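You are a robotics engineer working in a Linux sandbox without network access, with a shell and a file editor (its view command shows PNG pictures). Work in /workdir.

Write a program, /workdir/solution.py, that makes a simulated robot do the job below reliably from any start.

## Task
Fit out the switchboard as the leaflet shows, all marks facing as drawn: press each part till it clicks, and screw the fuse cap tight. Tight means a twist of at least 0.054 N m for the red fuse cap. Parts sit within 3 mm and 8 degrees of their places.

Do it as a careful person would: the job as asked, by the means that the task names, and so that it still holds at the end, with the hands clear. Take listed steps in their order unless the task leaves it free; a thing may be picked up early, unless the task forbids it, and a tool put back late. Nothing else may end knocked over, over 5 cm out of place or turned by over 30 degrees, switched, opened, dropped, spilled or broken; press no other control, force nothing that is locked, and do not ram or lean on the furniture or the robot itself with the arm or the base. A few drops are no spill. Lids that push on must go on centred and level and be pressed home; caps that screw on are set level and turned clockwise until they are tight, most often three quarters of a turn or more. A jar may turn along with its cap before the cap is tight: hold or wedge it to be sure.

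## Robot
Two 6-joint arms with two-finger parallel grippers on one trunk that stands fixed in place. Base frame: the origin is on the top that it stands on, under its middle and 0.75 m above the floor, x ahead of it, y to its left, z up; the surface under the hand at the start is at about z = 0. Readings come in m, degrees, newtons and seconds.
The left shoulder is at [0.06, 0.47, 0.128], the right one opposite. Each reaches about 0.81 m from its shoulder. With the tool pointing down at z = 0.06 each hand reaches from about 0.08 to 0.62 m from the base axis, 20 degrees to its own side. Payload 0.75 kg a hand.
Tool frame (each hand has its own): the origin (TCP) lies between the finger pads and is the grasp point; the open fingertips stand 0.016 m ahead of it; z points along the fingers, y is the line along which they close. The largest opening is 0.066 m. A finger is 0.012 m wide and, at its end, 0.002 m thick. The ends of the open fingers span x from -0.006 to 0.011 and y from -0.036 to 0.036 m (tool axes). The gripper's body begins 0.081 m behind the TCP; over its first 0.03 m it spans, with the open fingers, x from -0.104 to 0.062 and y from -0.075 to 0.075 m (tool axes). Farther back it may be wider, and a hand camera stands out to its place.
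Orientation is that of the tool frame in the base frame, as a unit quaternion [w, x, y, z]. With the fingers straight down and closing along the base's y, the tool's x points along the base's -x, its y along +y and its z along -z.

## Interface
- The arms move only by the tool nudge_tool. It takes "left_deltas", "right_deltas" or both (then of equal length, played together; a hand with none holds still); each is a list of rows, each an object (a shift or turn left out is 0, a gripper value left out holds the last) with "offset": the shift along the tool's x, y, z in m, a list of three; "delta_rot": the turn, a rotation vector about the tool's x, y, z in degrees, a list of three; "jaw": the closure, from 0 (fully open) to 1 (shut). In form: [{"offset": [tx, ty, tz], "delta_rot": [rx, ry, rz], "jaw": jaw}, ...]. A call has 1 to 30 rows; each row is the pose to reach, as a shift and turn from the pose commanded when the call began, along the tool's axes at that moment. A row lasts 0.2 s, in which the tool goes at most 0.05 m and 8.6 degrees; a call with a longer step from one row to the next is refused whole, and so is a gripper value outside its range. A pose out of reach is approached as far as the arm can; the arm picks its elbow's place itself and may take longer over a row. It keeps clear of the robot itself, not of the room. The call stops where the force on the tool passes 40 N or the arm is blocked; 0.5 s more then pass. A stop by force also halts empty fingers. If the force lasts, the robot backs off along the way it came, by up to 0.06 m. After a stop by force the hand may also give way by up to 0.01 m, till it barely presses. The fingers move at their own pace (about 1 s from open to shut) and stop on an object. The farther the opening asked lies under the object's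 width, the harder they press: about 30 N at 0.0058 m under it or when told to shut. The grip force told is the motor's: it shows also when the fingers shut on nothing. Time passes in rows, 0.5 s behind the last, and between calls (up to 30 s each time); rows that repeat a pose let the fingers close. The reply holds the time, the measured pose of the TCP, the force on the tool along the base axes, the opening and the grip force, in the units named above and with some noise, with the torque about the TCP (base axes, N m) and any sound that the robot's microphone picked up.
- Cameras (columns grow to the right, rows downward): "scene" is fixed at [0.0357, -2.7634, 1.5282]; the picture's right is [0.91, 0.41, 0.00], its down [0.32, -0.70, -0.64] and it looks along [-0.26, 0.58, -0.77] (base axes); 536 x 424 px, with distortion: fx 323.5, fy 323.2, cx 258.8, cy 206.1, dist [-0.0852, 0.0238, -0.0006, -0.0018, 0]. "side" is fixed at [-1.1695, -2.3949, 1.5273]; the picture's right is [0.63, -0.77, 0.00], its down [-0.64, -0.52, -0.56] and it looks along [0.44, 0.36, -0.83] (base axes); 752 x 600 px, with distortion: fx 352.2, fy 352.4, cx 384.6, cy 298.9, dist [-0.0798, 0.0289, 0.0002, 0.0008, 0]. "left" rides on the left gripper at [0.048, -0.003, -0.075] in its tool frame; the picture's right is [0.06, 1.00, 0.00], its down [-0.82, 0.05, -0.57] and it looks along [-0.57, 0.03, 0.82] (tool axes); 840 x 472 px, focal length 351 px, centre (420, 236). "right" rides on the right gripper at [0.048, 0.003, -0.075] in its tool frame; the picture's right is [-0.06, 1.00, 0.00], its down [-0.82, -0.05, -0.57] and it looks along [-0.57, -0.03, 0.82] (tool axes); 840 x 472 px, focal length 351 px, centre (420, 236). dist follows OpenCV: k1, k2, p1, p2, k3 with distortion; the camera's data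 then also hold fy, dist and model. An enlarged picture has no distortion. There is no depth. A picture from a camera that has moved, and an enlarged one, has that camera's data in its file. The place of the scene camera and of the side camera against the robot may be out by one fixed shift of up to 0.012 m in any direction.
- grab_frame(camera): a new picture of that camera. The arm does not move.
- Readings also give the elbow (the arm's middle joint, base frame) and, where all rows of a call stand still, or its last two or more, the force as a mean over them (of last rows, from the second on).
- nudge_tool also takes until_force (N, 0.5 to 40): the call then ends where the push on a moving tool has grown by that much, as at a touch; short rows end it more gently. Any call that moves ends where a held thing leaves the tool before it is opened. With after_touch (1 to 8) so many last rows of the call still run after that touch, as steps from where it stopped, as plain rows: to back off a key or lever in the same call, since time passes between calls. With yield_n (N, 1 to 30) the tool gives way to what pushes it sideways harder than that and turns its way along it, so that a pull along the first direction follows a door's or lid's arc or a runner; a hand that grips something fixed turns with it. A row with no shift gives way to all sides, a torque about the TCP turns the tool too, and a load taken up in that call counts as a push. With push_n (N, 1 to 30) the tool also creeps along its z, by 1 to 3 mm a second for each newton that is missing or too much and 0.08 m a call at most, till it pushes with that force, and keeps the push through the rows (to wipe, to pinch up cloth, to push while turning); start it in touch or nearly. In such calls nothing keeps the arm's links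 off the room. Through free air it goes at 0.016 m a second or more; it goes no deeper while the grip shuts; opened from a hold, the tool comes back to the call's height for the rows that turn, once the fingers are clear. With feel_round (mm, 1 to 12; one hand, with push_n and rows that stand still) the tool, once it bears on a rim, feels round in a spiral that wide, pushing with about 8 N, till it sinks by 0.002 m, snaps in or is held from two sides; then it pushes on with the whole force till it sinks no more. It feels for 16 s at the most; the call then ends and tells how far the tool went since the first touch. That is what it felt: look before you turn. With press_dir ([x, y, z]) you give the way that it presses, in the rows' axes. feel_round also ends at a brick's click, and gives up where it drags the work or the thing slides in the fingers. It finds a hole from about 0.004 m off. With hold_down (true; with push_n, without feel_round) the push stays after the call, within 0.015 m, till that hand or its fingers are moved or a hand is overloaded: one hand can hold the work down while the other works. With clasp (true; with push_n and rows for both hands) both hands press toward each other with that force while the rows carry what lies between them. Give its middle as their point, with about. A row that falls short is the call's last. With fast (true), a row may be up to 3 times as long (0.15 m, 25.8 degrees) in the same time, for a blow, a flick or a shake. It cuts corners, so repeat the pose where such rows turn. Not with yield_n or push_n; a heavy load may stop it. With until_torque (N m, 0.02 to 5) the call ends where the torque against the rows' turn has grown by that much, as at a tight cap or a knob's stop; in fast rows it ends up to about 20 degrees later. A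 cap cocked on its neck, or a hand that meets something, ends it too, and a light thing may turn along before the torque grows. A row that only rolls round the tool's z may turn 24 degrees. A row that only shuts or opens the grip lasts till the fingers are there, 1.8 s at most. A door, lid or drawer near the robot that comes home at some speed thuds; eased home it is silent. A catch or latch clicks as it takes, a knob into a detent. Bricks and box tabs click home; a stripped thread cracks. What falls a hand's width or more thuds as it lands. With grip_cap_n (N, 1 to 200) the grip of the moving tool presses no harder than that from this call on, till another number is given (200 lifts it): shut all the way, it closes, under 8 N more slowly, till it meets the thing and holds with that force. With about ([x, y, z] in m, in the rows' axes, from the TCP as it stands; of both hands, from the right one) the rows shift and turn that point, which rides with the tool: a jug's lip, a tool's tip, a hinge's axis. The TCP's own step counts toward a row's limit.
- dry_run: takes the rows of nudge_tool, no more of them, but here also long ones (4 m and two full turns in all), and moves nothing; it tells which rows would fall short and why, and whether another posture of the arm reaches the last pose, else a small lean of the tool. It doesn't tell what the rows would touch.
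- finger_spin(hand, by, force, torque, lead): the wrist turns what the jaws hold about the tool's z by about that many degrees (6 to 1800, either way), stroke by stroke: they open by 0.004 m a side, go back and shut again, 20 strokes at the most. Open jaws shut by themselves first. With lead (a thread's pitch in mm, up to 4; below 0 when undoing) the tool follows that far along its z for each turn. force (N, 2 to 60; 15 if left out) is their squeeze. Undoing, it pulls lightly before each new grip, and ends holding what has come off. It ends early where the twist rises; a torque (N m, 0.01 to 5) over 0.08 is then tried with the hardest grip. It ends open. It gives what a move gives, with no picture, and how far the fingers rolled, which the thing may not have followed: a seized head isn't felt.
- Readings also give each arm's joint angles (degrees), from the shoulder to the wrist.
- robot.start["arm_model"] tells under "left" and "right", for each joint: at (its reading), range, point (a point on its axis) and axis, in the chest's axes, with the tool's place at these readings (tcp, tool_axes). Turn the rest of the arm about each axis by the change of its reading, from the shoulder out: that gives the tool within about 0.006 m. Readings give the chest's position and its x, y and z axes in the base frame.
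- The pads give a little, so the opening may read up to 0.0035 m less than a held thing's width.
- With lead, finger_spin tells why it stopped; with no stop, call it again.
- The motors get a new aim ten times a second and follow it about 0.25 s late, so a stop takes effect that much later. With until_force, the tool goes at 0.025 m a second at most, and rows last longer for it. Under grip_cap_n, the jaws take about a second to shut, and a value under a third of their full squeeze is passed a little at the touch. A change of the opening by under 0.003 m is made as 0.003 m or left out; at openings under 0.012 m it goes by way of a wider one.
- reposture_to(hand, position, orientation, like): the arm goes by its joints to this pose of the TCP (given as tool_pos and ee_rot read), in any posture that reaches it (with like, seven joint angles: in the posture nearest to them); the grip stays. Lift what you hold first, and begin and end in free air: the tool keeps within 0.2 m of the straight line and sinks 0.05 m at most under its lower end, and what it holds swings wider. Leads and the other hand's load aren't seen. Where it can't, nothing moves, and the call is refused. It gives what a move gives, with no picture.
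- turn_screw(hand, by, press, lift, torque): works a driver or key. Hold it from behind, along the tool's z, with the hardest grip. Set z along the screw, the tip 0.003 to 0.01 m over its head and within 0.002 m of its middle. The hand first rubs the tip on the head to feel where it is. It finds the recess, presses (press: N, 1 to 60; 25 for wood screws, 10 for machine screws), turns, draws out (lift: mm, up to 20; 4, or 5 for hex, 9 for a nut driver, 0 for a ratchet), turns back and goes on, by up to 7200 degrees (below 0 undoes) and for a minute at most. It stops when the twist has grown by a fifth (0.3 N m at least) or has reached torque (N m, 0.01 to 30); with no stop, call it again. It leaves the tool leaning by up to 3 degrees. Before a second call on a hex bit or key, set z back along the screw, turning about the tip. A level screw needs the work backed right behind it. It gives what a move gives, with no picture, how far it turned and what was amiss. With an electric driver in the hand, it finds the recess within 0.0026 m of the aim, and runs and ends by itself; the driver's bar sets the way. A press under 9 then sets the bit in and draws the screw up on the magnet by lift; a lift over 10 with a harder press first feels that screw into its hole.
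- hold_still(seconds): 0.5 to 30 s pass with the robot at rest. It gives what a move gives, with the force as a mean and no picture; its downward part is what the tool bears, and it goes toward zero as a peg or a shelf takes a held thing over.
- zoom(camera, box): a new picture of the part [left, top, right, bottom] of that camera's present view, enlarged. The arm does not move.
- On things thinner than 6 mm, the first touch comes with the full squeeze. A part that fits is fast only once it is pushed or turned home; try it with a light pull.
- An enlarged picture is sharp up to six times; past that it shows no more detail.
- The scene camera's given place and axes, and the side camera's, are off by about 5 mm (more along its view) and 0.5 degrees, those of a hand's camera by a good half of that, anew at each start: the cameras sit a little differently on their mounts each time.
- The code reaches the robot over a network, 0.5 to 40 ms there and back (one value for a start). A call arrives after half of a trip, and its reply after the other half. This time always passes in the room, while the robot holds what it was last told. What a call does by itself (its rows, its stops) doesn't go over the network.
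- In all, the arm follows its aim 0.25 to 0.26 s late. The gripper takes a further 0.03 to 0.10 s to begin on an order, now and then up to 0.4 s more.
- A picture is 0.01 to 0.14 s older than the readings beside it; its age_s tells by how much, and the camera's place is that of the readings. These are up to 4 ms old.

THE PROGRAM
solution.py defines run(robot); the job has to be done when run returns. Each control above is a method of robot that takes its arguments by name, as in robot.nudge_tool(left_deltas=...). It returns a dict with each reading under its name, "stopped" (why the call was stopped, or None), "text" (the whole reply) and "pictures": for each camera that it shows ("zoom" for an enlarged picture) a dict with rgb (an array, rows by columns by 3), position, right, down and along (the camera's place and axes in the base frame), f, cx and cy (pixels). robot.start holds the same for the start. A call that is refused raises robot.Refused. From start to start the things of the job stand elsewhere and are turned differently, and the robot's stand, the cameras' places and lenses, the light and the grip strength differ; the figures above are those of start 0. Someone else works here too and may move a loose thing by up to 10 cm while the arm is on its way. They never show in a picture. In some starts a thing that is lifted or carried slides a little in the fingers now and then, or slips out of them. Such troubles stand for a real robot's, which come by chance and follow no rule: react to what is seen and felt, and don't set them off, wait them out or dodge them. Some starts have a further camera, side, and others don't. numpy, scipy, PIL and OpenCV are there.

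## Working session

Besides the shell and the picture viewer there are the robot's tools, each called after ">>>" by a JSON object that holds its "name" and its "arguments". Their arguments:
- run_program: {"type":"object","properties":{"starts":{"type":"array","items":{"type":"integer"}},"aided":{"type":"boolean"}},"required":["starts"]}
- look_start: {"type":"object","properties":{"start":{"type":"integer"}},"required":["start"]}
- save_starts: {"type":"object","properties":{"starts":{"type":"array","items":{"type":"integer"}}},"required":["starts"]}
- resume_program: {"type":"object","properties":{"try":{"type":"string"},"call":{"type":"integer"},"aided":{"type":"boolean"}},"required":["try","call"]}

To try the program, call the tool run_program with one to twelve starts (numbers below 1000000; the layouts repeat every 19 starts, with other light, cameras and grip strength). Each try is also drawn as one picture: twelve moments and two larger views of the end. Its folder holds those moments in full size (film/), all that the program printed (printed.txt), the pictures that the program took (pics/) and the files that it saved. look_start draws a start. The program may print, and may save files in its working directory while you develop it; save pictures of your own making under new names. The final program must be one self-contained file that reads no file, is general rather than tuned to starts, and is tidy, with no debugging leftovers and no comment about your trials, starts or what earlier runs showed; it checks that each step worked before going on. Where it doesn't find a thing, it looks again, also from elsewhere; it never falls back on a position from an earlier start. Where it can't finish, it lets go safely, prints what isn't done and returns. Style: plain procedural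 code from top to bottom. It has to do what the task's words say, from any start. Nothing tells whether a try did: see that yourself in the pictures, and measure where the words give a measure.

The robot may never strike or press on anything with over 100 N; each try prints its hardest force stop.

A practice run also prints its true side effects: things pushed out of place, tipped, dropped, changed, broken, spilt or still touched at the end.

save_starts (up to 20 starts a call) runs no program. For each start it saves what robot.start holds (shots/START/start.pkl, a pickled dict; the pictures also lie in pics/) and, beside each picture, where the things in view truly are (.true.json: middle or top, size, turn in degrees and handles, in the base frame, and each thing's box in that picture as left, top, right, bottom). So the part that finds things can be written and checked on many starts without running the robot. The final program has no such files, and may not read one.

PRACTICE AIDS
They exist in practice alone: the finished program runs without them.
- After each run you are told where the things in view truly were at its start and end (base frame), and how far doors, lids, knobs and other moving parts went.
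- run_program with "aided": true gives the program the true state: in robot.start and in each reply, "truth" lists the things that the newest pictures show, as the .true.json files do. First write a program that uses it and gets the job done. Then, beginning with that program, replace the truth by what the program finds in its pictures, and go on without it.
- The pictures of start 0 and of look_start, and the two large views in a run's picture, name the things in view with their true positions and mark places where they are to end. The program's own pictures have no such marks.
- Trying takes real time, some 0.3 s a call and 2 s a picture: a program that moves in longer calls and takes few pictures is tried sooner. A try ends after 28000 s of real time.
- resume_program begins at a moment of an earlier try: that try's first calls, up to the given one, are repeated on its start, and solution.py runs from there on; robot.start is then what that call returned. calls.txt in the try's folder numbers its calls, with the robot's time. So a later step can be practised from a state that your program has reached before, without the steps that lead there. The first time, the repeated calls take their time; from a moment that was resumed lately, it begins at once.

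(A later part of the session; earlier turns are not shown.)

```bash
cd /workdir && cat src/1_geometry.py src/2_shapes.py src/3_arms.py
```

```text
"""Fits out the switchboard: modules, cover, fuse link, fuse cap and knob.

Lengths are in mm and angles in degrees. Poses are 4 x 4 matrices in the job frame: its origin
is on the table under the middle of the case, x points away from the robot, y to its left, z up.
Each arm is calibrated against the case, and every part is measured in the hand cameras.
"""
from types import SimpleNamespace as Record

import cv2
import numpy as np
from scipy.optimize import least_squares
from scipy.spatial.transform import Rotation

X, Y, Z = 0, 1, 2
UP = np.array([0.0, 0.0, 1.0])
job = Record()


# ---------------------------------------------------------------- geometry

def rot(axis, angle):
    """Turn about a coordinate axis; angle may be an array."""
    a = np.radians(angle)
    i, j = (axis + 1) % 3, (axis + 2) % 3
    T = np.tile(np.eye(4), np.shape(a) + (1, 1))
    T[..., i, i] = T[..., j, j] = np.cos(a)
    T[..., j, i] = np.sin(a)
    T[..., i, j] = -np.sin(a)
    return T


def shift(x=0.0, y=0.0, z=0.0):
    p = np.stack(np.broadcast_arrays(x, y, z), -1)
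    T = np.tile(np.eye(4), p.shape[:-1] + (1, 1))
    T[..., :3, 3] = p
    return T


def inverse(T):
    return np.linalg.inv(T)


def apply(T, points):
    return points @ np.swapaxes(T[..., :3, :3], -1, -2) + T[..., None, :3, 3]


def unit(v):
    return v / (length(v)[..., None] + 1e-12)


def length(v):
    return np.linalg.norm(v, axis=-1)


def angle_between(a, b):
    return np.degrees(np.arccos(np.clip((unit(a) * unit(b)).sum(-1), -1, 1)))


def moved(T, step):
    """T shifted by step[:3] and turned about its own origin by the rotation vector step[3:]."""
    T = T.copy()
    T[:3, :3] = Rotation.from_rotvec(np.radians(step[3:])).as_matrix() @ T[:3, :3]
    T[:3, 3] += step[:3]
    return T


def difference(A, B):
    """The step that leads from B to A."""
    turn = Rotation.from_matrix(A[..., :3, :3] @ np.swapaxes(B[..., :3, :3], -1, -2))
    return np.concatenate([A[..., :3, 3] - B[..., :3, 3], np.degrees(turn.as_rotvec())], -1)


def grid(*ranges):
    return [g.ravel() for g in np.meshgrid(*ranges, indexing="ij")]


# ---------------------------------------------------------------- shapes of the things

PAINTS = {  # a stretch in (log R/G, log G/B), its width, and the range of brightness
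    "white": ((-0.04, -0.04), (0.1, 0.17), 0.05, 95, 255), "grey": ((-0.04, -0.04), (0.1, 0.17), 0.05, 70, 205),
    "dark": ((-0.03, -0.04), (0.1, 0.18), 0.06, 0, 110), "black": ((-0.03, -0.04), (0.1, 0.2), 0.06, 0, 75),
    "table": ((-0.07, -0.05), (0.04, 0.09), 0.04, 70, 160), "wood": ((0.12, 0.26), (0.23, 0.42), 0.04, 30, 230),
    "brass": ((0.13, 0.55), (0.27, 0.92), 0.08, 0, 255), "gold": ((0.0, 0.06), (0.1, 0.4), 0.04, 100, 255),
    "orange": ((0.42, 0.33), (0.8, 0.85), 0.09, 0, 255), "red": ((0.45, 0.02), (1.15, 0.32), 0.14, 0, 255),
    "metal": ((-0.04, -0.04), (0.2, 0.35), 0.06, 40, 255), "bore": ((0.0, 0.0), (0.35, 0.9), 0.12, 0, 110),
    "green": ((-0.25, 0.25), (-0.7, 0.45), 0.1, 0, 255), "blue": ((-0.06, -0.25), (-0.5, -0.6), 0.08, 0, 255)}
GLOSSY = ("orange", "red", "green", "blue")


def prism(outline, z0, z1, paint, pose=np.eye(4), fillet=0.0, smooth=False):
    return Record(outline=np.array(outline, float), z0=z0, z1=z1, paint=paint, pose=pose,
                  fillet=fillet, smooth=smooth)


def block(sx, sy, z0, z1, paint, at=(0, 0), **options):
    corners = np.array([[-1, -1], [1, -1], [1, 1], [-1, 1]])
    return prism(corners * [sx / 2, sy / 2] + at, z0, z1, paint, **options)


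def disc(diameter, z0, z1, paint, at=(0, 0), **options):
    a = np.arange(20) * np.pi / 10
    return prism(np.c_[np.cos(a), np.sin(a)] * diameter / 2 + at, z0, z1, paint, smooth=True, **options)


def make_shape(solids, spacing=1.5):
    """Bounding planes of convex solids, and points along their edges with the normals on both sides."""
    rows = []
    for s in solids:
        V = np.c_[s.outline, np.zeros(len(s.outline))]
        N = unit(np.cross(np.roll(V, -1, 0) - V, UP))
        R, low, high = s.pose[:3, :3], s.z0 * UP, s.z1 * UP
        normals = np.vstack([N, UP, -UP]) @ R.T
        s.hull = np.c_[normals, np.r_[(N * V).sum(1), s.z1, -s.z0] + normals @ s.pose[:3, 3]]
        s.corners = apply(s.pose, np.vstack([V + low, V + high]))
        s.level = s.corners[:, 2].max()
        for i, (a, b) in enumerate(zip(V, np.roll(V, -1, 0))):
            edges = [(a + high, b + high, N[i], UP, False)]
            if s.z1 - s.z0 > 0.6:
                edges += [(a + low, b + low, N[i], -UP, False), (a + low, a + high, N[i - 1], N[i], s.smooth)]
            for p, q, n1, n2, smooth in edges:
                count = max(1, round(length(q - p) / spacing))
                for point in apply(s.pose, p + np.outer(np.arange(count) + 0.5, q - p) / count):
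                    rows.append(np.r_[point, R @ unit(q - p), R @ n1, R @ n2, smooth, 0 if smooth else s.fillet])
    rows, corners = np.array(rows), np.vstack([s.corners for s in solids])
    return Record(points=rows[:, :3], along=rows[:, 3:6], normal1=rows[:, 6:9], normal2=rows[:, 9:12],
                  smooth=rows[:, 12] > 0, fillet=rows[:, 13], solids=solids, corners=corners,
                  middle=(corners.min(0) + corners.max(0)) / 2)


CASE_TOP, BOARD_TOP = 56.0, 12.0
CASE = shift(z=CASE_TOP)
SLOT_Y = [79.1 - 22.6 * i for i in range(6)] + [-67.8]
ROW_X = 39.0
CASE_SHAPE = make_shape(
    [block(160, 236, -0.5, 0, "grey")]
    + [block(36.6, 19.6 if y > -60 else 42.2, 0, 0.1, "dark", (x, y)) for x in (-ROW_X, ROW_X) for y in SLOT_Y]
    + [disc(8, 0, 0.3, "white", (0, y)) for y in (-106, 106)], spacing=5)


def housing(width, paint):
    """A module: face slab above z = 0, body and foot below; its mark is toward +x."""
    return [block(45, width, 0, 12, paint, fillet=0.5), block(36, width - 2.6, -16, 0, "dark", fillet=0.4),
            block(33, width - 5.6, -18, -16, "dark", fillet=0.3)]


def rocker(paint, mark):
    tilt = shift(z=14.2) @ rot(Y, -4)
    return [block(35, 17, -3.5, 0, paint, pose=tilt, fillet=0.9), block(4, 11, 0, 0.2, mark, (12, 0), pose=tilt)]


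def make_kind(family, solids, symmetry=1):
    """Symmetry counts the turns about z that leave the part the same; 0 stands for any turn."""
    return Record(family=family, shape=make_shape(solids, 6 if family == "cover" else 1.5), symmetry=symmetry)


NARROW, WIDE = 21.6, 44.2
KINDS = {
    "white switch": make_kind("narrow", housing(NARROW, "white") + rocker("white", "red")),
    "red switch": make_kind("narrow", housing(NARROW, "white") + rocker("red", "white")),
    "lamp": make_kind("narrow", housing(NARROW, "white") + [block(26, 13, 12, 13.5, "orange", fillet=0.7)], 2),
    "bell push": make_kind("narrow", housing(NARROW, "white") + [block(35, 17, 12, 14, "green", fillet=0.9)], 2),
    "blank": make_kind("narrow", housing(NARROW, "grey"), 2),
    "charging port": make_kind("narrow", housing(NARROW, "blue")
                               + [block(5, 13, 12, 12.2, "dark", (x, 0)) for x in (-9, 9)], 2),
    "fuse holder": make_kind("narrow", housing(NARROW, "black")
                             + [disc(12.4, 12, 19, "brass"), disc(8, 19, 19.1, "bore")], 2),
    "outlet": make_kind("wide", housing(WIDE, "white") + [
        disc(d, 12, 12.2, "dark", at) for d, at in ((8.4, (11.4, 0)), (6, (-9.7, 9.5)), (6, (-9.7, -9.5)))]),
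    "regulator": make_kind("wide", housing(WIDE, "white") + [disc(6, 12, 21, "grey", fillet=1)] + [
        disc(2.2 + 0.6 * i, 12, 12.2, "blue", 18.5 * rot(Z, 120 - 60 * i)[:2, 0]) for i in range(5)]),
    "knob": make_kind("knob", [disc(28, 0, 16, "blue", fillet=0.8), block(11, 3.2, 16, 16.2, "white", (7, 0)),
                               disc(6.5, -0.1, 0, "black")]),
    "fuse cap": make_kind("cap", [disc(19.5, 0, 24, "red", fillet=0.6)], 0),
    "fuse link": make_kind("link", [disc(6, -16, -10, "metal", fillet=0.2), disc(5.8, -10, 10, "white"),
                                    disc(6, 10, 16, "metal", fillet=0.2)], 0),
    "link in its stand": make_kind("stand", [disc(17, -16, -4, "wood", fillet=0.4), disc(7.6, -4, -3.9, "black"),
                                             disc(5.8, -4, 10, "white"), disc(6, 10, 16, "metal", fillet=0.2)], 0),
    "cover": make_kind("cover", [block(x, y, 0, 8, "gold", at, fillet=0.4) for x, y, at in (
        (32, 182, (0, 0)), (18, 182, (71, 0)), (18, 182, (-71, 0)), (160, 27, (0, 104.5)), (160, 27, (0, -104.5)))], 2),
}


# ---------------------------------------------------------------- arms

UPPER_ARM, FOREARM, HAND, ELBOW_BEND = 305.94, 300.0, 199.6, 11.31
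JOINT_LOW = np.array([-150, -80, 25, -160, 14, -168])
JOINT_HIGH = np.array([150, 66, 165, 160, 116, 168])
FRICTION = np.array([0.2, 0.55, 0.45, 0.1, 0.15, 0.2])
GIVE = np.array([1.33, 0.22, 0.25, 5.5, 1.55, 5.5])  # degrees per N m
OPEN = 66.0
GRIP_POINT = shift(3, 0, 12)
DOWN = rot(Y, 180)


def make_arm(name, side):
    picture = job.robot.start["pictures"][name]
    camera = np.eye(4)
    camera[:3] = np.c_[picture["right"], picture["down"], picture["along"], np.multiply(picture["position"], 1000)]
    arm = Record(name=name, side=side, shoulder=np.array([60, 470 * side, 128.0]), sights=[], held=None,
                 focal=picture["f"], centre=np.array([picture["cx"], picture["cy"]]) - 0.5,
                 size=np.array(picture["rgb"].shape[1::-1]), command=None)
    read_arm(arm, job.robot.start)
    arm.nominal_mount = inverse(arm.reading) @ camera
    set_calibration(arm, np.zeros(17))
    return arm


def set_calibration(arm, p):
    """Joint offsets, the place of the robot's base in the job frame, and the camera's seat."""
    arm.calibration, arm.offset = p, p[:6]
    arm.base = moved(shift(-334, -35), np.r_[p[6:11], 0])
    arm.mount = moved(arm.nominal_mount, p[11:])


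def links(arm, q):
    """Frames of upper arm, forearm, wrist and tool in the robot's base frame."""
    q = np.moveaxis(q, -1, 0)
    upper = shift(*arm.shoulder) @ rot(Z, q[0]) @ rot(Y, q[1] + ELBOW_BEND)
    fore = upper @ shift(z=UPPER_ARM) @ rot(Y, q[2] - ELBOW_BEND)
    wrist = fore @ shift(z=FOREARM) @ rot(Z, q[3]) @ rot(Y, q[4])
    return upper, fore, wrist, wrist @ rot(Z, q[5]) @ shift(z=HAND)


def solve_links(arm, T, reach=np.inf):
    """Joint angles, elbow up, for a tool pose in the robot's base frame; NaN where out of reach."""
    w = T[..., :3, 3] - HAND * T[..., :3, 2] - arm.shoulder
    d = np.minimum(length(w), reach)
    slope = np.degrees(np.arctan2(length(w[..., :2]), w[..., 2]))
    with np.errstate(invalid="ignore"):
        upper = slope - np.degrees(np.arccos((UPPER_ARM ** 2 + d * d - FOREARM ** 2) / (2 * UPPER_ARM * d)))
        fore = slope + np.degrees(np.arccos((FOREARM ** 2 + d * d - UPPER_ARM ** 2) / (2 * FOREARM * d)))
    heading = np.degrees(np.arctan2(w[..., 1], w[..., 0]))
    M = rot(Y, -fore) @ rot(Z, -heading) @ T
    wrist = np.degrees([np.arctan2(M[..., 1, 2], M[..., 0, 2]), np.arccos(np.clip(M[..., 2, 2], -1, 1)),
                        np.arctan2(M[..., 2, 1], -M[..., 2, 0])])
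    return np.stack([heading, upper - ELBOW_BEND, fore - upper + ELBOW_BEND, *wrist], -1)


def tool_pose(arm, q=None):
    return arm.base @ links(arm, (arm.q if q is None else q) + arm.offset)[3]


def joints_for(arm, T):
    return solve_links(arm, inverse(arm.base) @ T) - arm.offset


def in_range(q):
    return ((q > JOINT_LOW) & (q < JOINT_HIGH)).all(-1)


def sag(arm, q):
    """How far the soft joints give way under the arm's own weight."""
    upper, fore, wrist, tool = links(arm, q + arm.offset)
    hand = apply(tool, np.array([[-10.0, 0, -125]]))[..., 0, :]

    def lever(frame, axis, point):
        return (np.cross(point - frame[..., :3, 3], -UP * 0.00981 * 0.75) * axis).sum(-1)

    elbow, centre = fore[..., :3, 3], wrist[..., :3, 3]
    across = upper[..., :3, 1]
    torque = [0 * q[..., 0],
              lever(upper, across, hand) + lever(upper, across, 0.4 * elbow + 0.6 * centre)
              + 0.7 * lever(upper, across, elbow),
              lever(fore, across, hand) + 0.6 * lever(fore, across, centre),
              lever(wrist, fore[..., :3, 2], hand), lever(wrist, wrist[..., :3, 1], hand), 0 * q[..., 0]]
    return np.stack(torque, -1) * [0, 0.15, 0.15, 0.8, 0.45, 0]


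def read_arm(arm, reply):
    w, x, y, z = reply[arm.name + "_ee_rot"]
    arm.reading = shift(*np.multiply(reply[arm.name + "_tool_pos"], 1000))
    arm.reading[:3, :3] = Rotation.from_quat([x, y, z, w]).as_matrix()
    arm.q = solve_links(arm, arm.reading, UPPER_ARM + FOREARM - 0.01)
    arm.width = reply[arm.name + "_gripper_width"] * 1000
    arm.force, arm.moment = np.array(reply[arm.name + "_ft_force"]), np.array(reply[arm.name + "_moment"])
    arm.joints = list(reply[arm.name + "_joint angles"])


def act(control, **arguments):
    """Runs a control and takes in what it reports. Tells whether it ran to its end."""
    try:
        reply = getattr(job.robot, control)(**arguments)
    except job.robot.Refused as refusal:
        job.stop = str(refusal)
        note("   !! refused", job.stop)
        return False
    log_reply(control, arguments, reply)
    for arm in job.arms:
        read_arm(arm, reply)
    job.clicks += any(sound in str(reply.get("heard")) for sound in ("snap", "click"))
    job.stop = reply["stopped"] or ""
    return not job.stop


def nudge(arm, steps, width=None, **options):
    """Plays steps in the tool's axes, each from the pose commanded before, as rows."""
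    jaw = {} if width is None else {"jaw": float(np.clip(1 - width / OPEN, 0, 1))}
    rows = [{"offset": (d[:3] / 1000).tolist(), "delta_rot": d[3:].tolist(), **jaw}
            for d in difference(np.array(steps), np.eye(4))]
    return act("nudge_tool", **{arm.name + "_deltas": rows}, **options)


def anchor(arm):
    """Commands the present pose absolutely, so that the relative rows start from a known one."""
    command = links(arm, arm.q - sag(arm, arm.q))[3]
    x, y, z, w = Rotation.from_matrix(command[:3, :3]).as_quat().tolist()
    done = act("reposture_to", hand=arm.name, position=(command[:3, 3] / 1000).tolist(), orientation=[w, x, y, z],
               like=arm.joints)
    arm.command = command if done else arm.reading


def send(arm, aims, width=None, **options):
    """Plays joint aims as rows. Tells whether all of them ran."""
    if arm.command is None:
        anchor(arm)
    commands = [arm.command]
    for T in links(arm, aims)[3]:
        step = difference(T, commands[-1])
        count = int(max(length(step[:3]) / 49, length(step[3:]) / 8.4)) + 1
        commands += [moved(commands[-1], step * (k + 1) / count) for k in range(count)]
    for i in range(1, len(commands), 30):
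        chunk = np.array(commands[i:i + 30])
        if not nudge(arm, inverse(arm.command) @ chunk, width, **options):
            arm.command = None
            return False
        arm.command = chunk[-1]
    return True


def follow(arm, path, speed=200.0, width=None, **options):
    """Runs along a dense path of joint angles, easing in and out, against sag and friction."""
    tools = links(arm, path)[3]
    steps = difference(tools[1:], tools[:-1])
    cost = np.maximum(length(steps[:, :3]) / (0.2 * speed), length(steps[:, 3:]) / 7.2)
    clock = np.r_[0, np.cumsum(np.maximum(cost, abs(np.diff(path, axis=0)).max(1) / 10) + 1e-9)]
    count = int(clock[-1]) + 3
    pace = np.minimum(1, np.minimum(np.arange(count) + 1, np.arange(count, 0, -1) - 0.4) / 2)
    ticks = np.r_[0, np.cumsum(pace)] / pace.sum() * clock[-1]
    q = np.column_stack([np.interp(ticks, clock, joint) for joint in path.T])
    drag = FRICTION * np.tanh(np.diff(q, axis=0) / 0.03)
    aims = q[1:] - sag(arm, q[1:])
    return send(arm, np.vstack([aims + drag, aims[-1] + drag[-1], aims[-1]]), width, **options)
```

```bash
cd /workdir && cat src/4_vision.py src/5_motion.py
```

```text
# ---------------------------------------------------------------- pictures

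FINGER = np.array([  # height along the tool, span in x, inner and outer face
    [16.5, -2, 8.3, 0, 1.5], [0, -10, 11.5, 1.5, 8], [-16, -17, 14.5, 2.7, 17], [-34, -24.5, 18, 4, 25.5],
    [-47, -33, 27, 4.5, 29], [-58, -33, 27, 4.5, 30]])


def project(view, points):
    """Pixels of points given in the camera's frame."""
    return points[..., :2] / np.maximum(points[..., 2:], 1.0) * view.focal + view.centre


def pixels_of(view, points):
    return project(view, apply(inverse(view.pose), points))


def point_at(view, uv, z):
    """Where the line of sight of a pixel meets the height z."""
    ray = view.pose[:3, :3] @ np.r_[(uv - view.centre) / view.focal, 1]
    return view.pose[:3, 3] + ray * (z - view.pose[2, 3]) / ray[2]


def sample(image, uv):
    flat = uv.astype(np.float32).reshape(len(uv), -1, 2)
    values = cv2.remap(image, flat, None, cv2.INTER_LINEAR, borderMode=cv2.BORDER_REPLICATE)
    return values.reshape(uv.shape[:-1] + image.shape[2:])


def is_free(view, uv):
    """Which pixels lie in the picture and are not covered by a finger."""
    inside = ((uv > 3) & (uv < np.array(view.free.shape[::-1]) - 4)).all(-1)
    u, v = np.moveaxis(np.where(inside[..., None], uv, 0).astype(int), -1, 0)
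    return inside & (view.free[v, u] > 0)


def make_view(arm, picture):
    view = Record(image=cv2.GaussianBlur(picture["rgb"].astype(np.float32), (0, 0), 0.7), focal=picture["f"],
                  centre=np.array([picture["cx"], picture["cy"]]) - 0.5, pose=tool_pose(arm) @ arm.mount,
                  free=np.ones(picture["rgb"].shape[:2], np.uint8))
    for side in (-1, 1):
        corners = [[x, side * (arm.width / 2 + y), z + 1] for z, x0, x1, y0, y1 in FINGER
                   for x in (x0 - 1, x1 + 1) for y in (y0 - 1.5, y1 + 2.5)]
        outline = project(view, apply(inverse(arm.mount), np.array(corners)))
        cv2.fillConvexPoly(view.free, cv2.convexHull(outline.astype(np.int32)), 0)
    return view


def photograph(arm, point=None, span=None):
    """A picture of the hand camera: all of it, or an enlargement that spans so many mm round a point."""
    if point is None:
        return make_view(arm, job.robot.grab_frame(camera=arm.name)["pictures"][arm.name])
    seen = apply(inverse(tool_pose(arm) @ arm.mount), point[None])[0]
    half = arm.size / 2 * np.clip(span * arm.focal / seen[2] / arm.size[1], 1 / 6, 0.95)
    middle = np.clip(project(arm, seen), half, arm.size - half)
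    box = np.r_[middle - half, middle + half].astype(int).tolist()
    return make_view(arm, job.robot.zoom(camera=arm.name, box=box)["pictures"]["zoom"])


# ---------------------------------------------------------------- fitting shapes to edges

def ray_spans(hull, start, ray, shrink=0.0):
    """Where rays enter and leave a convex solid, in ray lengths."""
    height = start @ hull[:, :3].T - hull[:, 3] + shrink
    rate = ray @ hull[:, :3].T + 1e-12
    t = -height / rate
    return np.where(rate < 0, t, -1e9).max(-1), np.where(rate > 0, t, 1e9).min(-1)


def visible_edges(shape, eye):
    """Edge points of a shape that an eye in the shape's frame sees, and their directions."""
    sight = unit(eye - shape.points)
    a, b = (sight * shape.normal1).sum(1), (sight * shape.normal2).sum(1)
    i = np.flatnonzero(np.where(shape.smooth, a * b < 0, np.maximum(a, b) > 0.02))
    for solid in shape.solids:
        enter, leave = ray_spans(solid.hull, shape.points[i], eye - shape.points[i], 0.2)
        i = i[np.maximum(enter, 0) >= np.minimum(leave, 1)]
    corner = shape.normal1[i] + shape.normal2[i]
    outward = unit(np.cross(shape.along[i], sight[i]))
    outward *= np.sign((outward * corner).sum(1))[:, None]
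    rounded = np.where((a * b < 0)[i, None], outward, unit(corner)) - corner
    return shape.points[i] + shape.fillet[i, None] * rounded, shape.along[i]


def edge_pixels(view, shape, T):
    """Visible edge points with their pixels and the unit normals of the edges in the picture."""
    C = inverse(view.pose) @ T
    points, along = visible_edges(shape, inverse(C)[:3, 3])
    uv = project(view, apply(C, points))
    tangent = unit(project(view, apply(C, points + 0.1 * along)) - uv)
    return points, uv, tangent[:, ::-1] * [-1, 1]


def find_edges(view, shape, T, reach):
    """The four strongest steps in the picture across each expected edge point."""
    points, uv, normal = edge_pixels(view, shape, T)
    keep = is_free(view, uv)
    if keep.sum() < 12:
        return None
    points, uv, normal = points[keep], uv[keep], normal[keep]
    across = np.arange(-int(reach) - 2, int(reach) + 3)
    line = uv[:, None] + across[:, None] * normal[:, None]
    profile = sum(sample(view.image, line + k * normal[:, None, ::-1] * [1, -1]) for k in (-1.5, 0, 1.5)) / 3
    slope = np.sqrt(((profile[:, 2:] - profile[:, :-2]) ** 2).mean(2))
    left, middle, right = slope[:, :-2], slope[:, 1:-1], slope[:, 2:]
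    peak = np.where((middle >= left) & (middle > right), middle, 0)
    best = np.argsort(-peak, 1)[:, :4]
    place = across[2:-2] + 0.5 * (left - right) / np.minimum(left - 2 * middle + right, -1e-6)
    contrast = np.take_along_axis(peak / (profile[:, 2:-2].mean(2) + 25), best, 1)
    return Record(points=points, uv=uv, normal=normal, place=np.take_along_axis(place, best, 1),
                  weight=contrast ** 2 / (contrast ** 2 + 0.06 ** 2))


def match_edges(view, edges, T, spread):
    """Distance of each edge point to its best step, its weight, and how it changes with the pose."""
    world = apply(T, edges.points)
    seen = apply(inverse(view.pose), world)
    miss = edges.place - ((project(view, seen) - edges.uv) * edges.normal).sum(1)[:, None]
    weight = edges.weight / (1 + (miss / spread) ** 2) ** 2
    best = np.arange(len(miss)), weight.argmax(1)
    slope = np.c_[edges.normal, -(edges.normal * seen[:, :2]).sum(1) / seen[:, 2]]
    slope = slope * view.focal / seen[:, 2:] @ view.pose[:3, :3].T
    return miss[best], weight[best], np.c_[slope, np.radians(np.cross(world - T[:3, 3], slope))]


def fit(views, shape, T, reaches=(8, 4, 2.5), doubt=(20,) * 6):
    """Pulls a pose onto the edges of the pictures. Gives the pose, the share of edges found, and its certainty."""
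    guess, prior = T, np.diag(1 / np.square(doubt))
    for reach in reaches:
        found = [(view, find_edges(view, shape, T, 1.5 * reach)) for view in views]
        found = [(view, edges) for view, edges in found if edges]
        if not found:
            return guess, 0.0, prior
        for spread in reach * np.array([1, 0.7, 0.5, 0.5]):
            miss, weight, slope = map(np.concatenate, zip(*[match_edges(v, e, T, spread) for v, e in found]))
            weighted = slope.T * weight / spread ** 2
            certainty = weighted @ slope + prior
            T = moved(T, np.linalg.solve(certainty, weighted @ miss - prior @ difference(T, guess)))
    return T, weight.mean(), certainty


def reduced(view, scale, middle, half):
    """A smaller copy of the part of a picture round a pixel, with its edge strength in twelve directions."""
    size = (2 * np.multiply(half, scale)).astype(int).tolist()
    warp = np.c_[np.eye(2) * scale, (half - middle) * scale]
    image = cv2.warpAffine(cv2.GaussianBlur(view.image, (0, 0), 0.45 / scale), warp, size,
                           borderMode=cv2.BORDER_REPLICATE)
    free = cv2.warpAffine(view.free, warp, size, flags=cv2.INTER_NEAREST)
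    level = np.log(image + 25)
    gx, gy = cv2.Sobel(level, cv2.CV_32F, 1, 0) / 4, cv2.Sobel(level, cv2.CV_32F, 0, 1) / 4
    xx, xy, yy = (gx * gx).mean(2), (gx * gy).mean(2), (gy * gy).mean(2)
    strength, twice = (xx + yy) / (xx + yy + 0.06 ** 2) * free, np.arctan2(2 * xy, xx - yy)
    maps = np.array([cv2.GaussianBlur(strength * np.maximum(np.cos(twice - k * np.pi / 6), 0) ** 3, (0, 0), 0.8)
                     for k in range(12)])
    return Record(image=image, free=free, pose=view.pose, focal=view.focal * scale, centre=warp @ np.r_[view.centre, 1],
                  strength=strength, edges=(maps - maps.mean(0)) * free, gains=None)


def render(view, shape, T):
    """Rows, columns and paints of the pixels that a shape covers; its solids are stacked along z."""
    C = inverse(view.pose) @ T
    eye_height = inverse(C)[2, 3]
    canvas = np.zeros(view.free.shape, np.uint8)
    for solid in sorted(shape.solids, key=lambda s: -abs(s.level - eye_height)):
        outline = np.clip(16 * project(view, apply(C, solid.corners)), -1e5, 1e5).astype(np.int32)
        cv2.fillConvexPoly(canvas, cv2.convexHull(outline), 1 + list(PAINTS).index(solid.paint), shift=4)
    v, u = np.nonzero(canvas)
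    return v, u, canvas[v, u] - 1


def slide(view, shape, poses, reach):
    """Slides each pose over a reduced picture. Gives the poses at their best places, best first."""
    r = int(reach)
    maps = view.edges if view.gains is None else np.concatenate([view.edges, view.gains * 6])
    windows = np.lib.stride_tricks.sliding_window_view(np.pad(maps, ((0, 0), (2 * r, 2 * r), (2 * r, 2 * r))),
                                                       (2 * r + 1, 2 * r + 1), (1, 2))
    results = []
    for T in poses:
        _, uv, normal = edge_pixels(view, shape, T)
        direction = np.round(np.arctan2(normal[:, 1], normal[:, 0]) * 12 / np.pi).astype(int) % 12
        at = np.round(uv).astype(int) + r
        ok = ((at >= 0) & (at < windows.shape[2:0:-1])).all(1)
        total = windows[direction[ok], at[ok, 1], at[ok, 0]].sum(0)
        if view.gains is not None:
            v, u, paint = render(view, shape, T)
            some = (v % 4 == 0) & (u % 4 == 0)
            total += windows[12 + paint[some], v[some] + r, u[some] + r].sum(0)
        step = np.array(np.unravel_index(total.argmax(), total.shape))[::-1] - r
        middle = apply(T, shape.middle[None])[0]
        target = point_at(view, pixels_of(view, middle[None])[0] + step, middle[2])
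        results.append((total.max(), shift(*target - middle) @ T))
    return [T for _, T in sorted(results, key=lambda result: -result[0])]


# ---------------------------------------------------------------- keeping clear

def box(x, y, z, pose=np.eye(4)):
    """An obstacle from its spans along the axes of a pose."""
    low, high = np.array([x, y, z], float).T
    T, half = pose @ shift(*(low + high) / 2), (high - low) / 2
    return Record(to_box=inverse(T), half=half, middle=T[:3, 3], extent=abs(T[:3, :3]) @ half)


TABLE = box((-900, 900), (-900, 900), (-100, 0))
BOARD = box((-130, 180), (-440, 440), (-20, BOARD_TOP))
BOARD_FACE = box((-126, 176), (-436, 436), (BOARD_TOP - 0.1, BOARD_TOP))
CASE_BOX = box((-80, 80), (-118, 118), (0, CASE_TOP))
CLEATS = [box((-30, 30), (-133, 133), (0, 28)), box((-94, 94), (45, 95), (0, 28)), box((-94, 94), (-95, -45), (0, 28))]
LEAFLET = box((0, 200), (-250, 245), (-5, 305), shift(x=188) @ rot(Y, 26))
FIXTURES = [TABLE, BOARD, CASE_BOX, LEAFLET] + CLEATS


def hand_points(width):
    """Points on the hand in the tool's frame, each with the room it wants beyond itself."""
    points = []
    for z in (16.5, 12, 7, 1, -6, -14, -24, -35, -47, -60, -72):
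        x0, x1, y0, y1 = (np.interp(-z, -FINGER[:, 0], column) for column in FINGER[:, 1:].T)
        points += [[x, side * (width / 2 + y), z, max(0, (7 - z) * 0.07)]
                   for x in (x0, (x0 + x1) / 2, x1) for y in (y0, y1) for side in (-1, 1)]
    points += [[x, y, z, 8] for x in (-25, 18) for y in range(-75, 76, 15) for z in (-77, -98)]
    points += [[x, y, z, 9] for x, z in ((-38, -88), (44, -75), (59, -80), (-116, -120), (-106, -98), (-94, -96),
                                         (-75, -106), (-78, -138)) for y in (-18, 0, 18)]
    points += [[0, 0, z, 52] for z in (-140, -170, -200)]
    return np.array(points, float)


def distance_to(obstacles, points, room=0.0, far=40.0):
    """Least signed distance of each set of points to the obstacles, up to far."""
    flat = points.reshape(-1, 3)
    room = np.broadcast_to(room, points.shape[:-1]).ravel()
    least = np.full(len(flat), far)
    for b in obstacles:
        near = np.flatnonzero(flat[:, 2] - room < b.middle[2] + b.extent[2] + far)
        near = near[(abs(flat[near, :2] - b.middle[:2]) < b.extent[:2] + far + room[near, None]).all(1)]
        out = abs(apply(b.to_box, flat[near])) - b.half
        gap = length(np.maximum(out, 0)) + np.minimum(out.max(1), 0) - room[near]
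        least[near] = np.minimum(least[near], gap)
    return least.reshape(points.shape[:-1]).min(-1)


def boxes_of(part):
    """The larger solids of a part as obstacles."""
    return [box(*np.c_[s.corners.min(0), s.corners.max(0)], part.pose)
            for s in KINDS[part.name].shape.solids if s.z1 - s.z0 > 1]


def obstacles(but=None):
    """Fixtures, the robot's own mast and stands, and all parts that are not in a hand."""
    base = job.arms[0].base
    stands = [box((-55, 55), (-55, 55), (-10, 120), base),
              box((-22, 22), (-22, 22), (0, 700), base @ shift(z=90) @ rot(Y, -14))]
    for arm in job.arms:
        for turn in (0, 45):
            foot = arm.base @ shift(*arm.shoulder[:2]) @ rot(Z, turn)
            stands += [box((-104, 104), (-44, 44), (-10, 22), foot), box((-44, 44), (-104, 104), (-10, 22), foot),
                       box((-58, 58), (-58, 58), (-10, 150), foot)]
    lying = [part for part in job.parts if all(part is not arm.held for arm in job.arms)]
    supports = job.supports + [b for part in lying for b in support_of(part)]
    return FIXTURES + stands + supports + [b for part in lying if part is not but for b in boxes_of(part)]


def clearance(arm, q, width, things, far=40.0):
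    """Room round hand and forearm at each of the joint angles."""
    upper, fore, _, tool = links(arm, q + arm.offset)
    hand = hand_points(width)
    forearm = apply(arm.base @ fore, np.outer([100, 150, 200, 250, 300], UP))
    upper_arm = box((-45, 45), (-45, 45), (0, UPPER_ARM))
    return np.min([distance_to(things, apply(arm.base @ tool, hand[:, :3]), hand[:, 3], far),
                   distance_to([upper_arm], apply(inverse(upper) @ tool, hand[:, :3]), hand[:, 3], far),
                   distance_to(things, forearm, 45, far)], 0)


# ---------------------------------------------------------------- moving

HOME = np.array([0, -25, 95, 0, 95, 0.0])


def is_home(arm):
    return abs(arm.q - HOME).max() < 10


def holds(arm):
    return arm.held is not None and arm.width > arm.grip / 2


def arch(arm, q, width):
    """A path by the joints that rises high enough over everything."""
    things, s = obstacles(), np.linspace(0, 1, 31)[:, None]
    straight = arm.q + (q - arm.q) * s
    best = None
    for lift, fold in ((0, 0), (6, 0), (12, 6), (20, 5), (20, 20), (32, 15), (32, 35), (45, 45)):
        path = straight + np.sin(np.pi * s) ** 0.7 * [0, -lift, fold, 0, 0, 0] if lift else straight
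        room = clearance(arm, path, width, things)
        if arm.held:
            load = apply(tool_pose(arm, path) @ arm.in_hand, KINDS[arm.held.name].shape.corners)
            room = np.minimum(room, distance_to(things, load))
        wanted = np.minimum(25, np.minimum(room[0] + 60 * s[:, 0], room[-1] + 60 * s[::-1, 0]) - 3)
        lack = (wanted - room).max() + 100 * (not in_range(path[1:-1]).all() and lift > 0)
        if best is None or lack < best[0]:
            best = lack, path
        if lack <= 0:
            break
    return best[1]


def travel(arm, q, width=None):
    """Goes to joint angles, after parking the other arm if it may be in the way. Tells whether it got there."""
    if np.isnan(q).any():
        return False
    for other in job.arms:
        if other is not arm and arm.side * q[0] < -1 and not is_home(other):
            travel(other, HOME)
    for attempt in range(3):
        ran = follow(arm, arch(arm, q, max(arm.width, width or 0)), width=width)
        if arm.held and not holds(arm):
            return False
        if ran and abs(arm.q - q).max() < 4:
            return True
        note("   !! travel fell short", arm.q - q)
        arm.command = None
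        back_off(arm, shift(z=30) @ tool_pose(arm))
    return False


def move_straight(arm, T, speed=80.0, width=None):
    start = tool_pose(arm)
    path = joints_for(arm, np.array([moved(start, difference(T, start) * s) for s in np.linspace(0, 1, 12)]))
    if np.isnan(path).any() or abs(np.diff(path, axis=0)).max() > 40:
        return False
    return follow(arm, path, speed, width)


def back_off(arm, T):
    """Leaves a place in a straight line, also where a stop or a push has left the command unknown."""
    if arm.command is None:
        way = (inverse(tool_pose(arm)) @ T)[:3, 3]
        nudge(arm, [shift(*way * s) for s in (0.15, 0.4, 0.7, 1)])
    move_straight(arm, T)


def settle(arm, T, tolerance=0.7):
    """Nudges the joints over their friction until the tool stands at a pose."""
    goal = joints_for(arm, T)
    if np.isnan(goal).any() or arm.command is None or length(difference(T, tool_pose(arm))) > 10:
        return
    aim = goal - sag(arm, goal)
    for attempt in range(7):
        miss = difference(T @ GRIP_POINT, tool_pose(arm) @ GRIP_POINT)
        if length(miss[:3] * [1, 1, 0.5]) < tolerance and length(miss[3:]) < 1.5 or arm.force[2] > 7:
            break
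        lack = goal - arm.q
        aim = aim + 0.3 * lack
        push = aim + FRICTION * np.tanh(lack / 0.12)
        if not send(arm, np.array([push, push, aim])):
            break


def view_joints(arm, point, distance, tilts=(0, 15, 30), room=20):
    """Postures from which the camera sees a point between the fingers, and their lines of sight."""
    heading, tilt, spin = grid(np.arange(0, 360, 45), tilts, np.arange(0, 360, 30))
    line = rot(Y, -20)[:3, 2]
    T = shift(*point) @ rot(Z, heading) @ rot(Y, tilt) @ rot(Z, spin - heading) @ DOWN
    T = T @ shift(*-(arm.mount[:3, 3] + distance * line))
    q = joints_for(arm, T)
    ok = in_range(q) & (abs(q[:, 3]) < 100)
    ok[ok] = clearance(arm, q[ok], OPEN, obstacles()) > room
    return q[ok], T[ok, :3, :3] @ line


def effort(arm, q):
    """Roughly the seconds it takes to get to the joint angles."""
    turn = abs(q - arm.q)
    other = any(o is not arm and not is_home(o) for o in job.arms)
    return np.maximum(turn.max(-1), turn[..., 3:].sum(-1) * 0.7) / 36 + 3 * other


# ---------------------------------------------------------------- calibration

CALIBRATION_DOUBT = np.array([4, 3, 3, 4, 4, 4, 40, 80, 8, 0.5, 0.5, 3, 3, 3, 0.3, 0.3, 0.3])


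def sight_case(arm, view, reach):
    """Looks for the case within reach pixels of where it should be, and refines the arm's calibration."""
    guesses = [CASE]
    if reach:
        turn, rise = grid([-12, -6, 0, 6, 12], [-20, 0, 20])
        small = reduced(view, 0.25, arm.size / 2, arm.size / 2)
        best = slide(small, CASE_SHAPE, CASE @ rot(Z, turn) @ shift(z=rise), reach / 4)[:3]
        guesses = [T @ shift(y=y) for T in best for y in (0, -22.6, 22.6)]
    fits = [fit([view], CASE_SHAPE, T, (12, 8, 4, 2.5)) for T in guesses]
    T, score, certainty = max(fits, key=lambda f: f[1])
    if score < 0.55:
        return False
    spread = 4 * np.linalg.inv(certainty) + np.diag([0.2, 0.2, 0.2, 0.08, 0.08, 0.08]) ** 2
    arm.sights.append((arm.q, inverse(view.pose) @ T, np.linalg.cholesky(np.linalg.inv(spread)).T))
    q, seen, weights = map(np.array, zip(*arm.sights))

    def misfit(p):
        set_calibration(arm, p)
        miss = difference(tool_pose(arm, q) @ arm.mount @ seen, CASE)
        return np.r_[(weights @ miss[..., None]).ravel(), p / CALIBRATION_DOUBT]

    p = least_squares(misfit, arm.calibration, x_scale=CALIBRATION_DOUBT, loss="soft_l1", f_scale=2).x
    worst = abs(misfit(p)[:-17]).reshape(-1, 6).max(1)
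    if len(worst) > 3 and worst.max() > 8:
        del arm.sights[worst.argmax()]
    return True


def calibrate(arm):
    """Pictures of the case from well spread postures give the arm's errors and its place."""
    visited = []
    for attempt in range(20):
        known = len(arm.sights)
        if known >= 9:
            return True
        point = CASE[:3, 3] + [0, 30 * arm.side + (not known) * 50 * (0, 1, -1)[attempt % 3], 0]
        q, line = view_joints(arm, point, 270 if known < 2 else 210, (0, 20, 40), 38 if known < 3 else 25)
        slant = angle_between(line, -UP)
        if known:
            novelty = np.min([length((q - v) * [2, 2, 2, 1.5, 1.5, 0.6]) for v in visited], 0)
            cost = 12 * effort(arm, q) - np.minimum(novelty, 25 + 25 * known) + 1000 * (slant > 40)
        else:
            cost = slant + 0.2 * abs(q[:, 5]) + 0.2 * abs(q[:, 3])
        visited.append(q[cost.argmin()])
        travel(arm, visited[-1], OPEN)
        sight_case(arm, photograph(arm), 200 if not known else 60)
    return False
```

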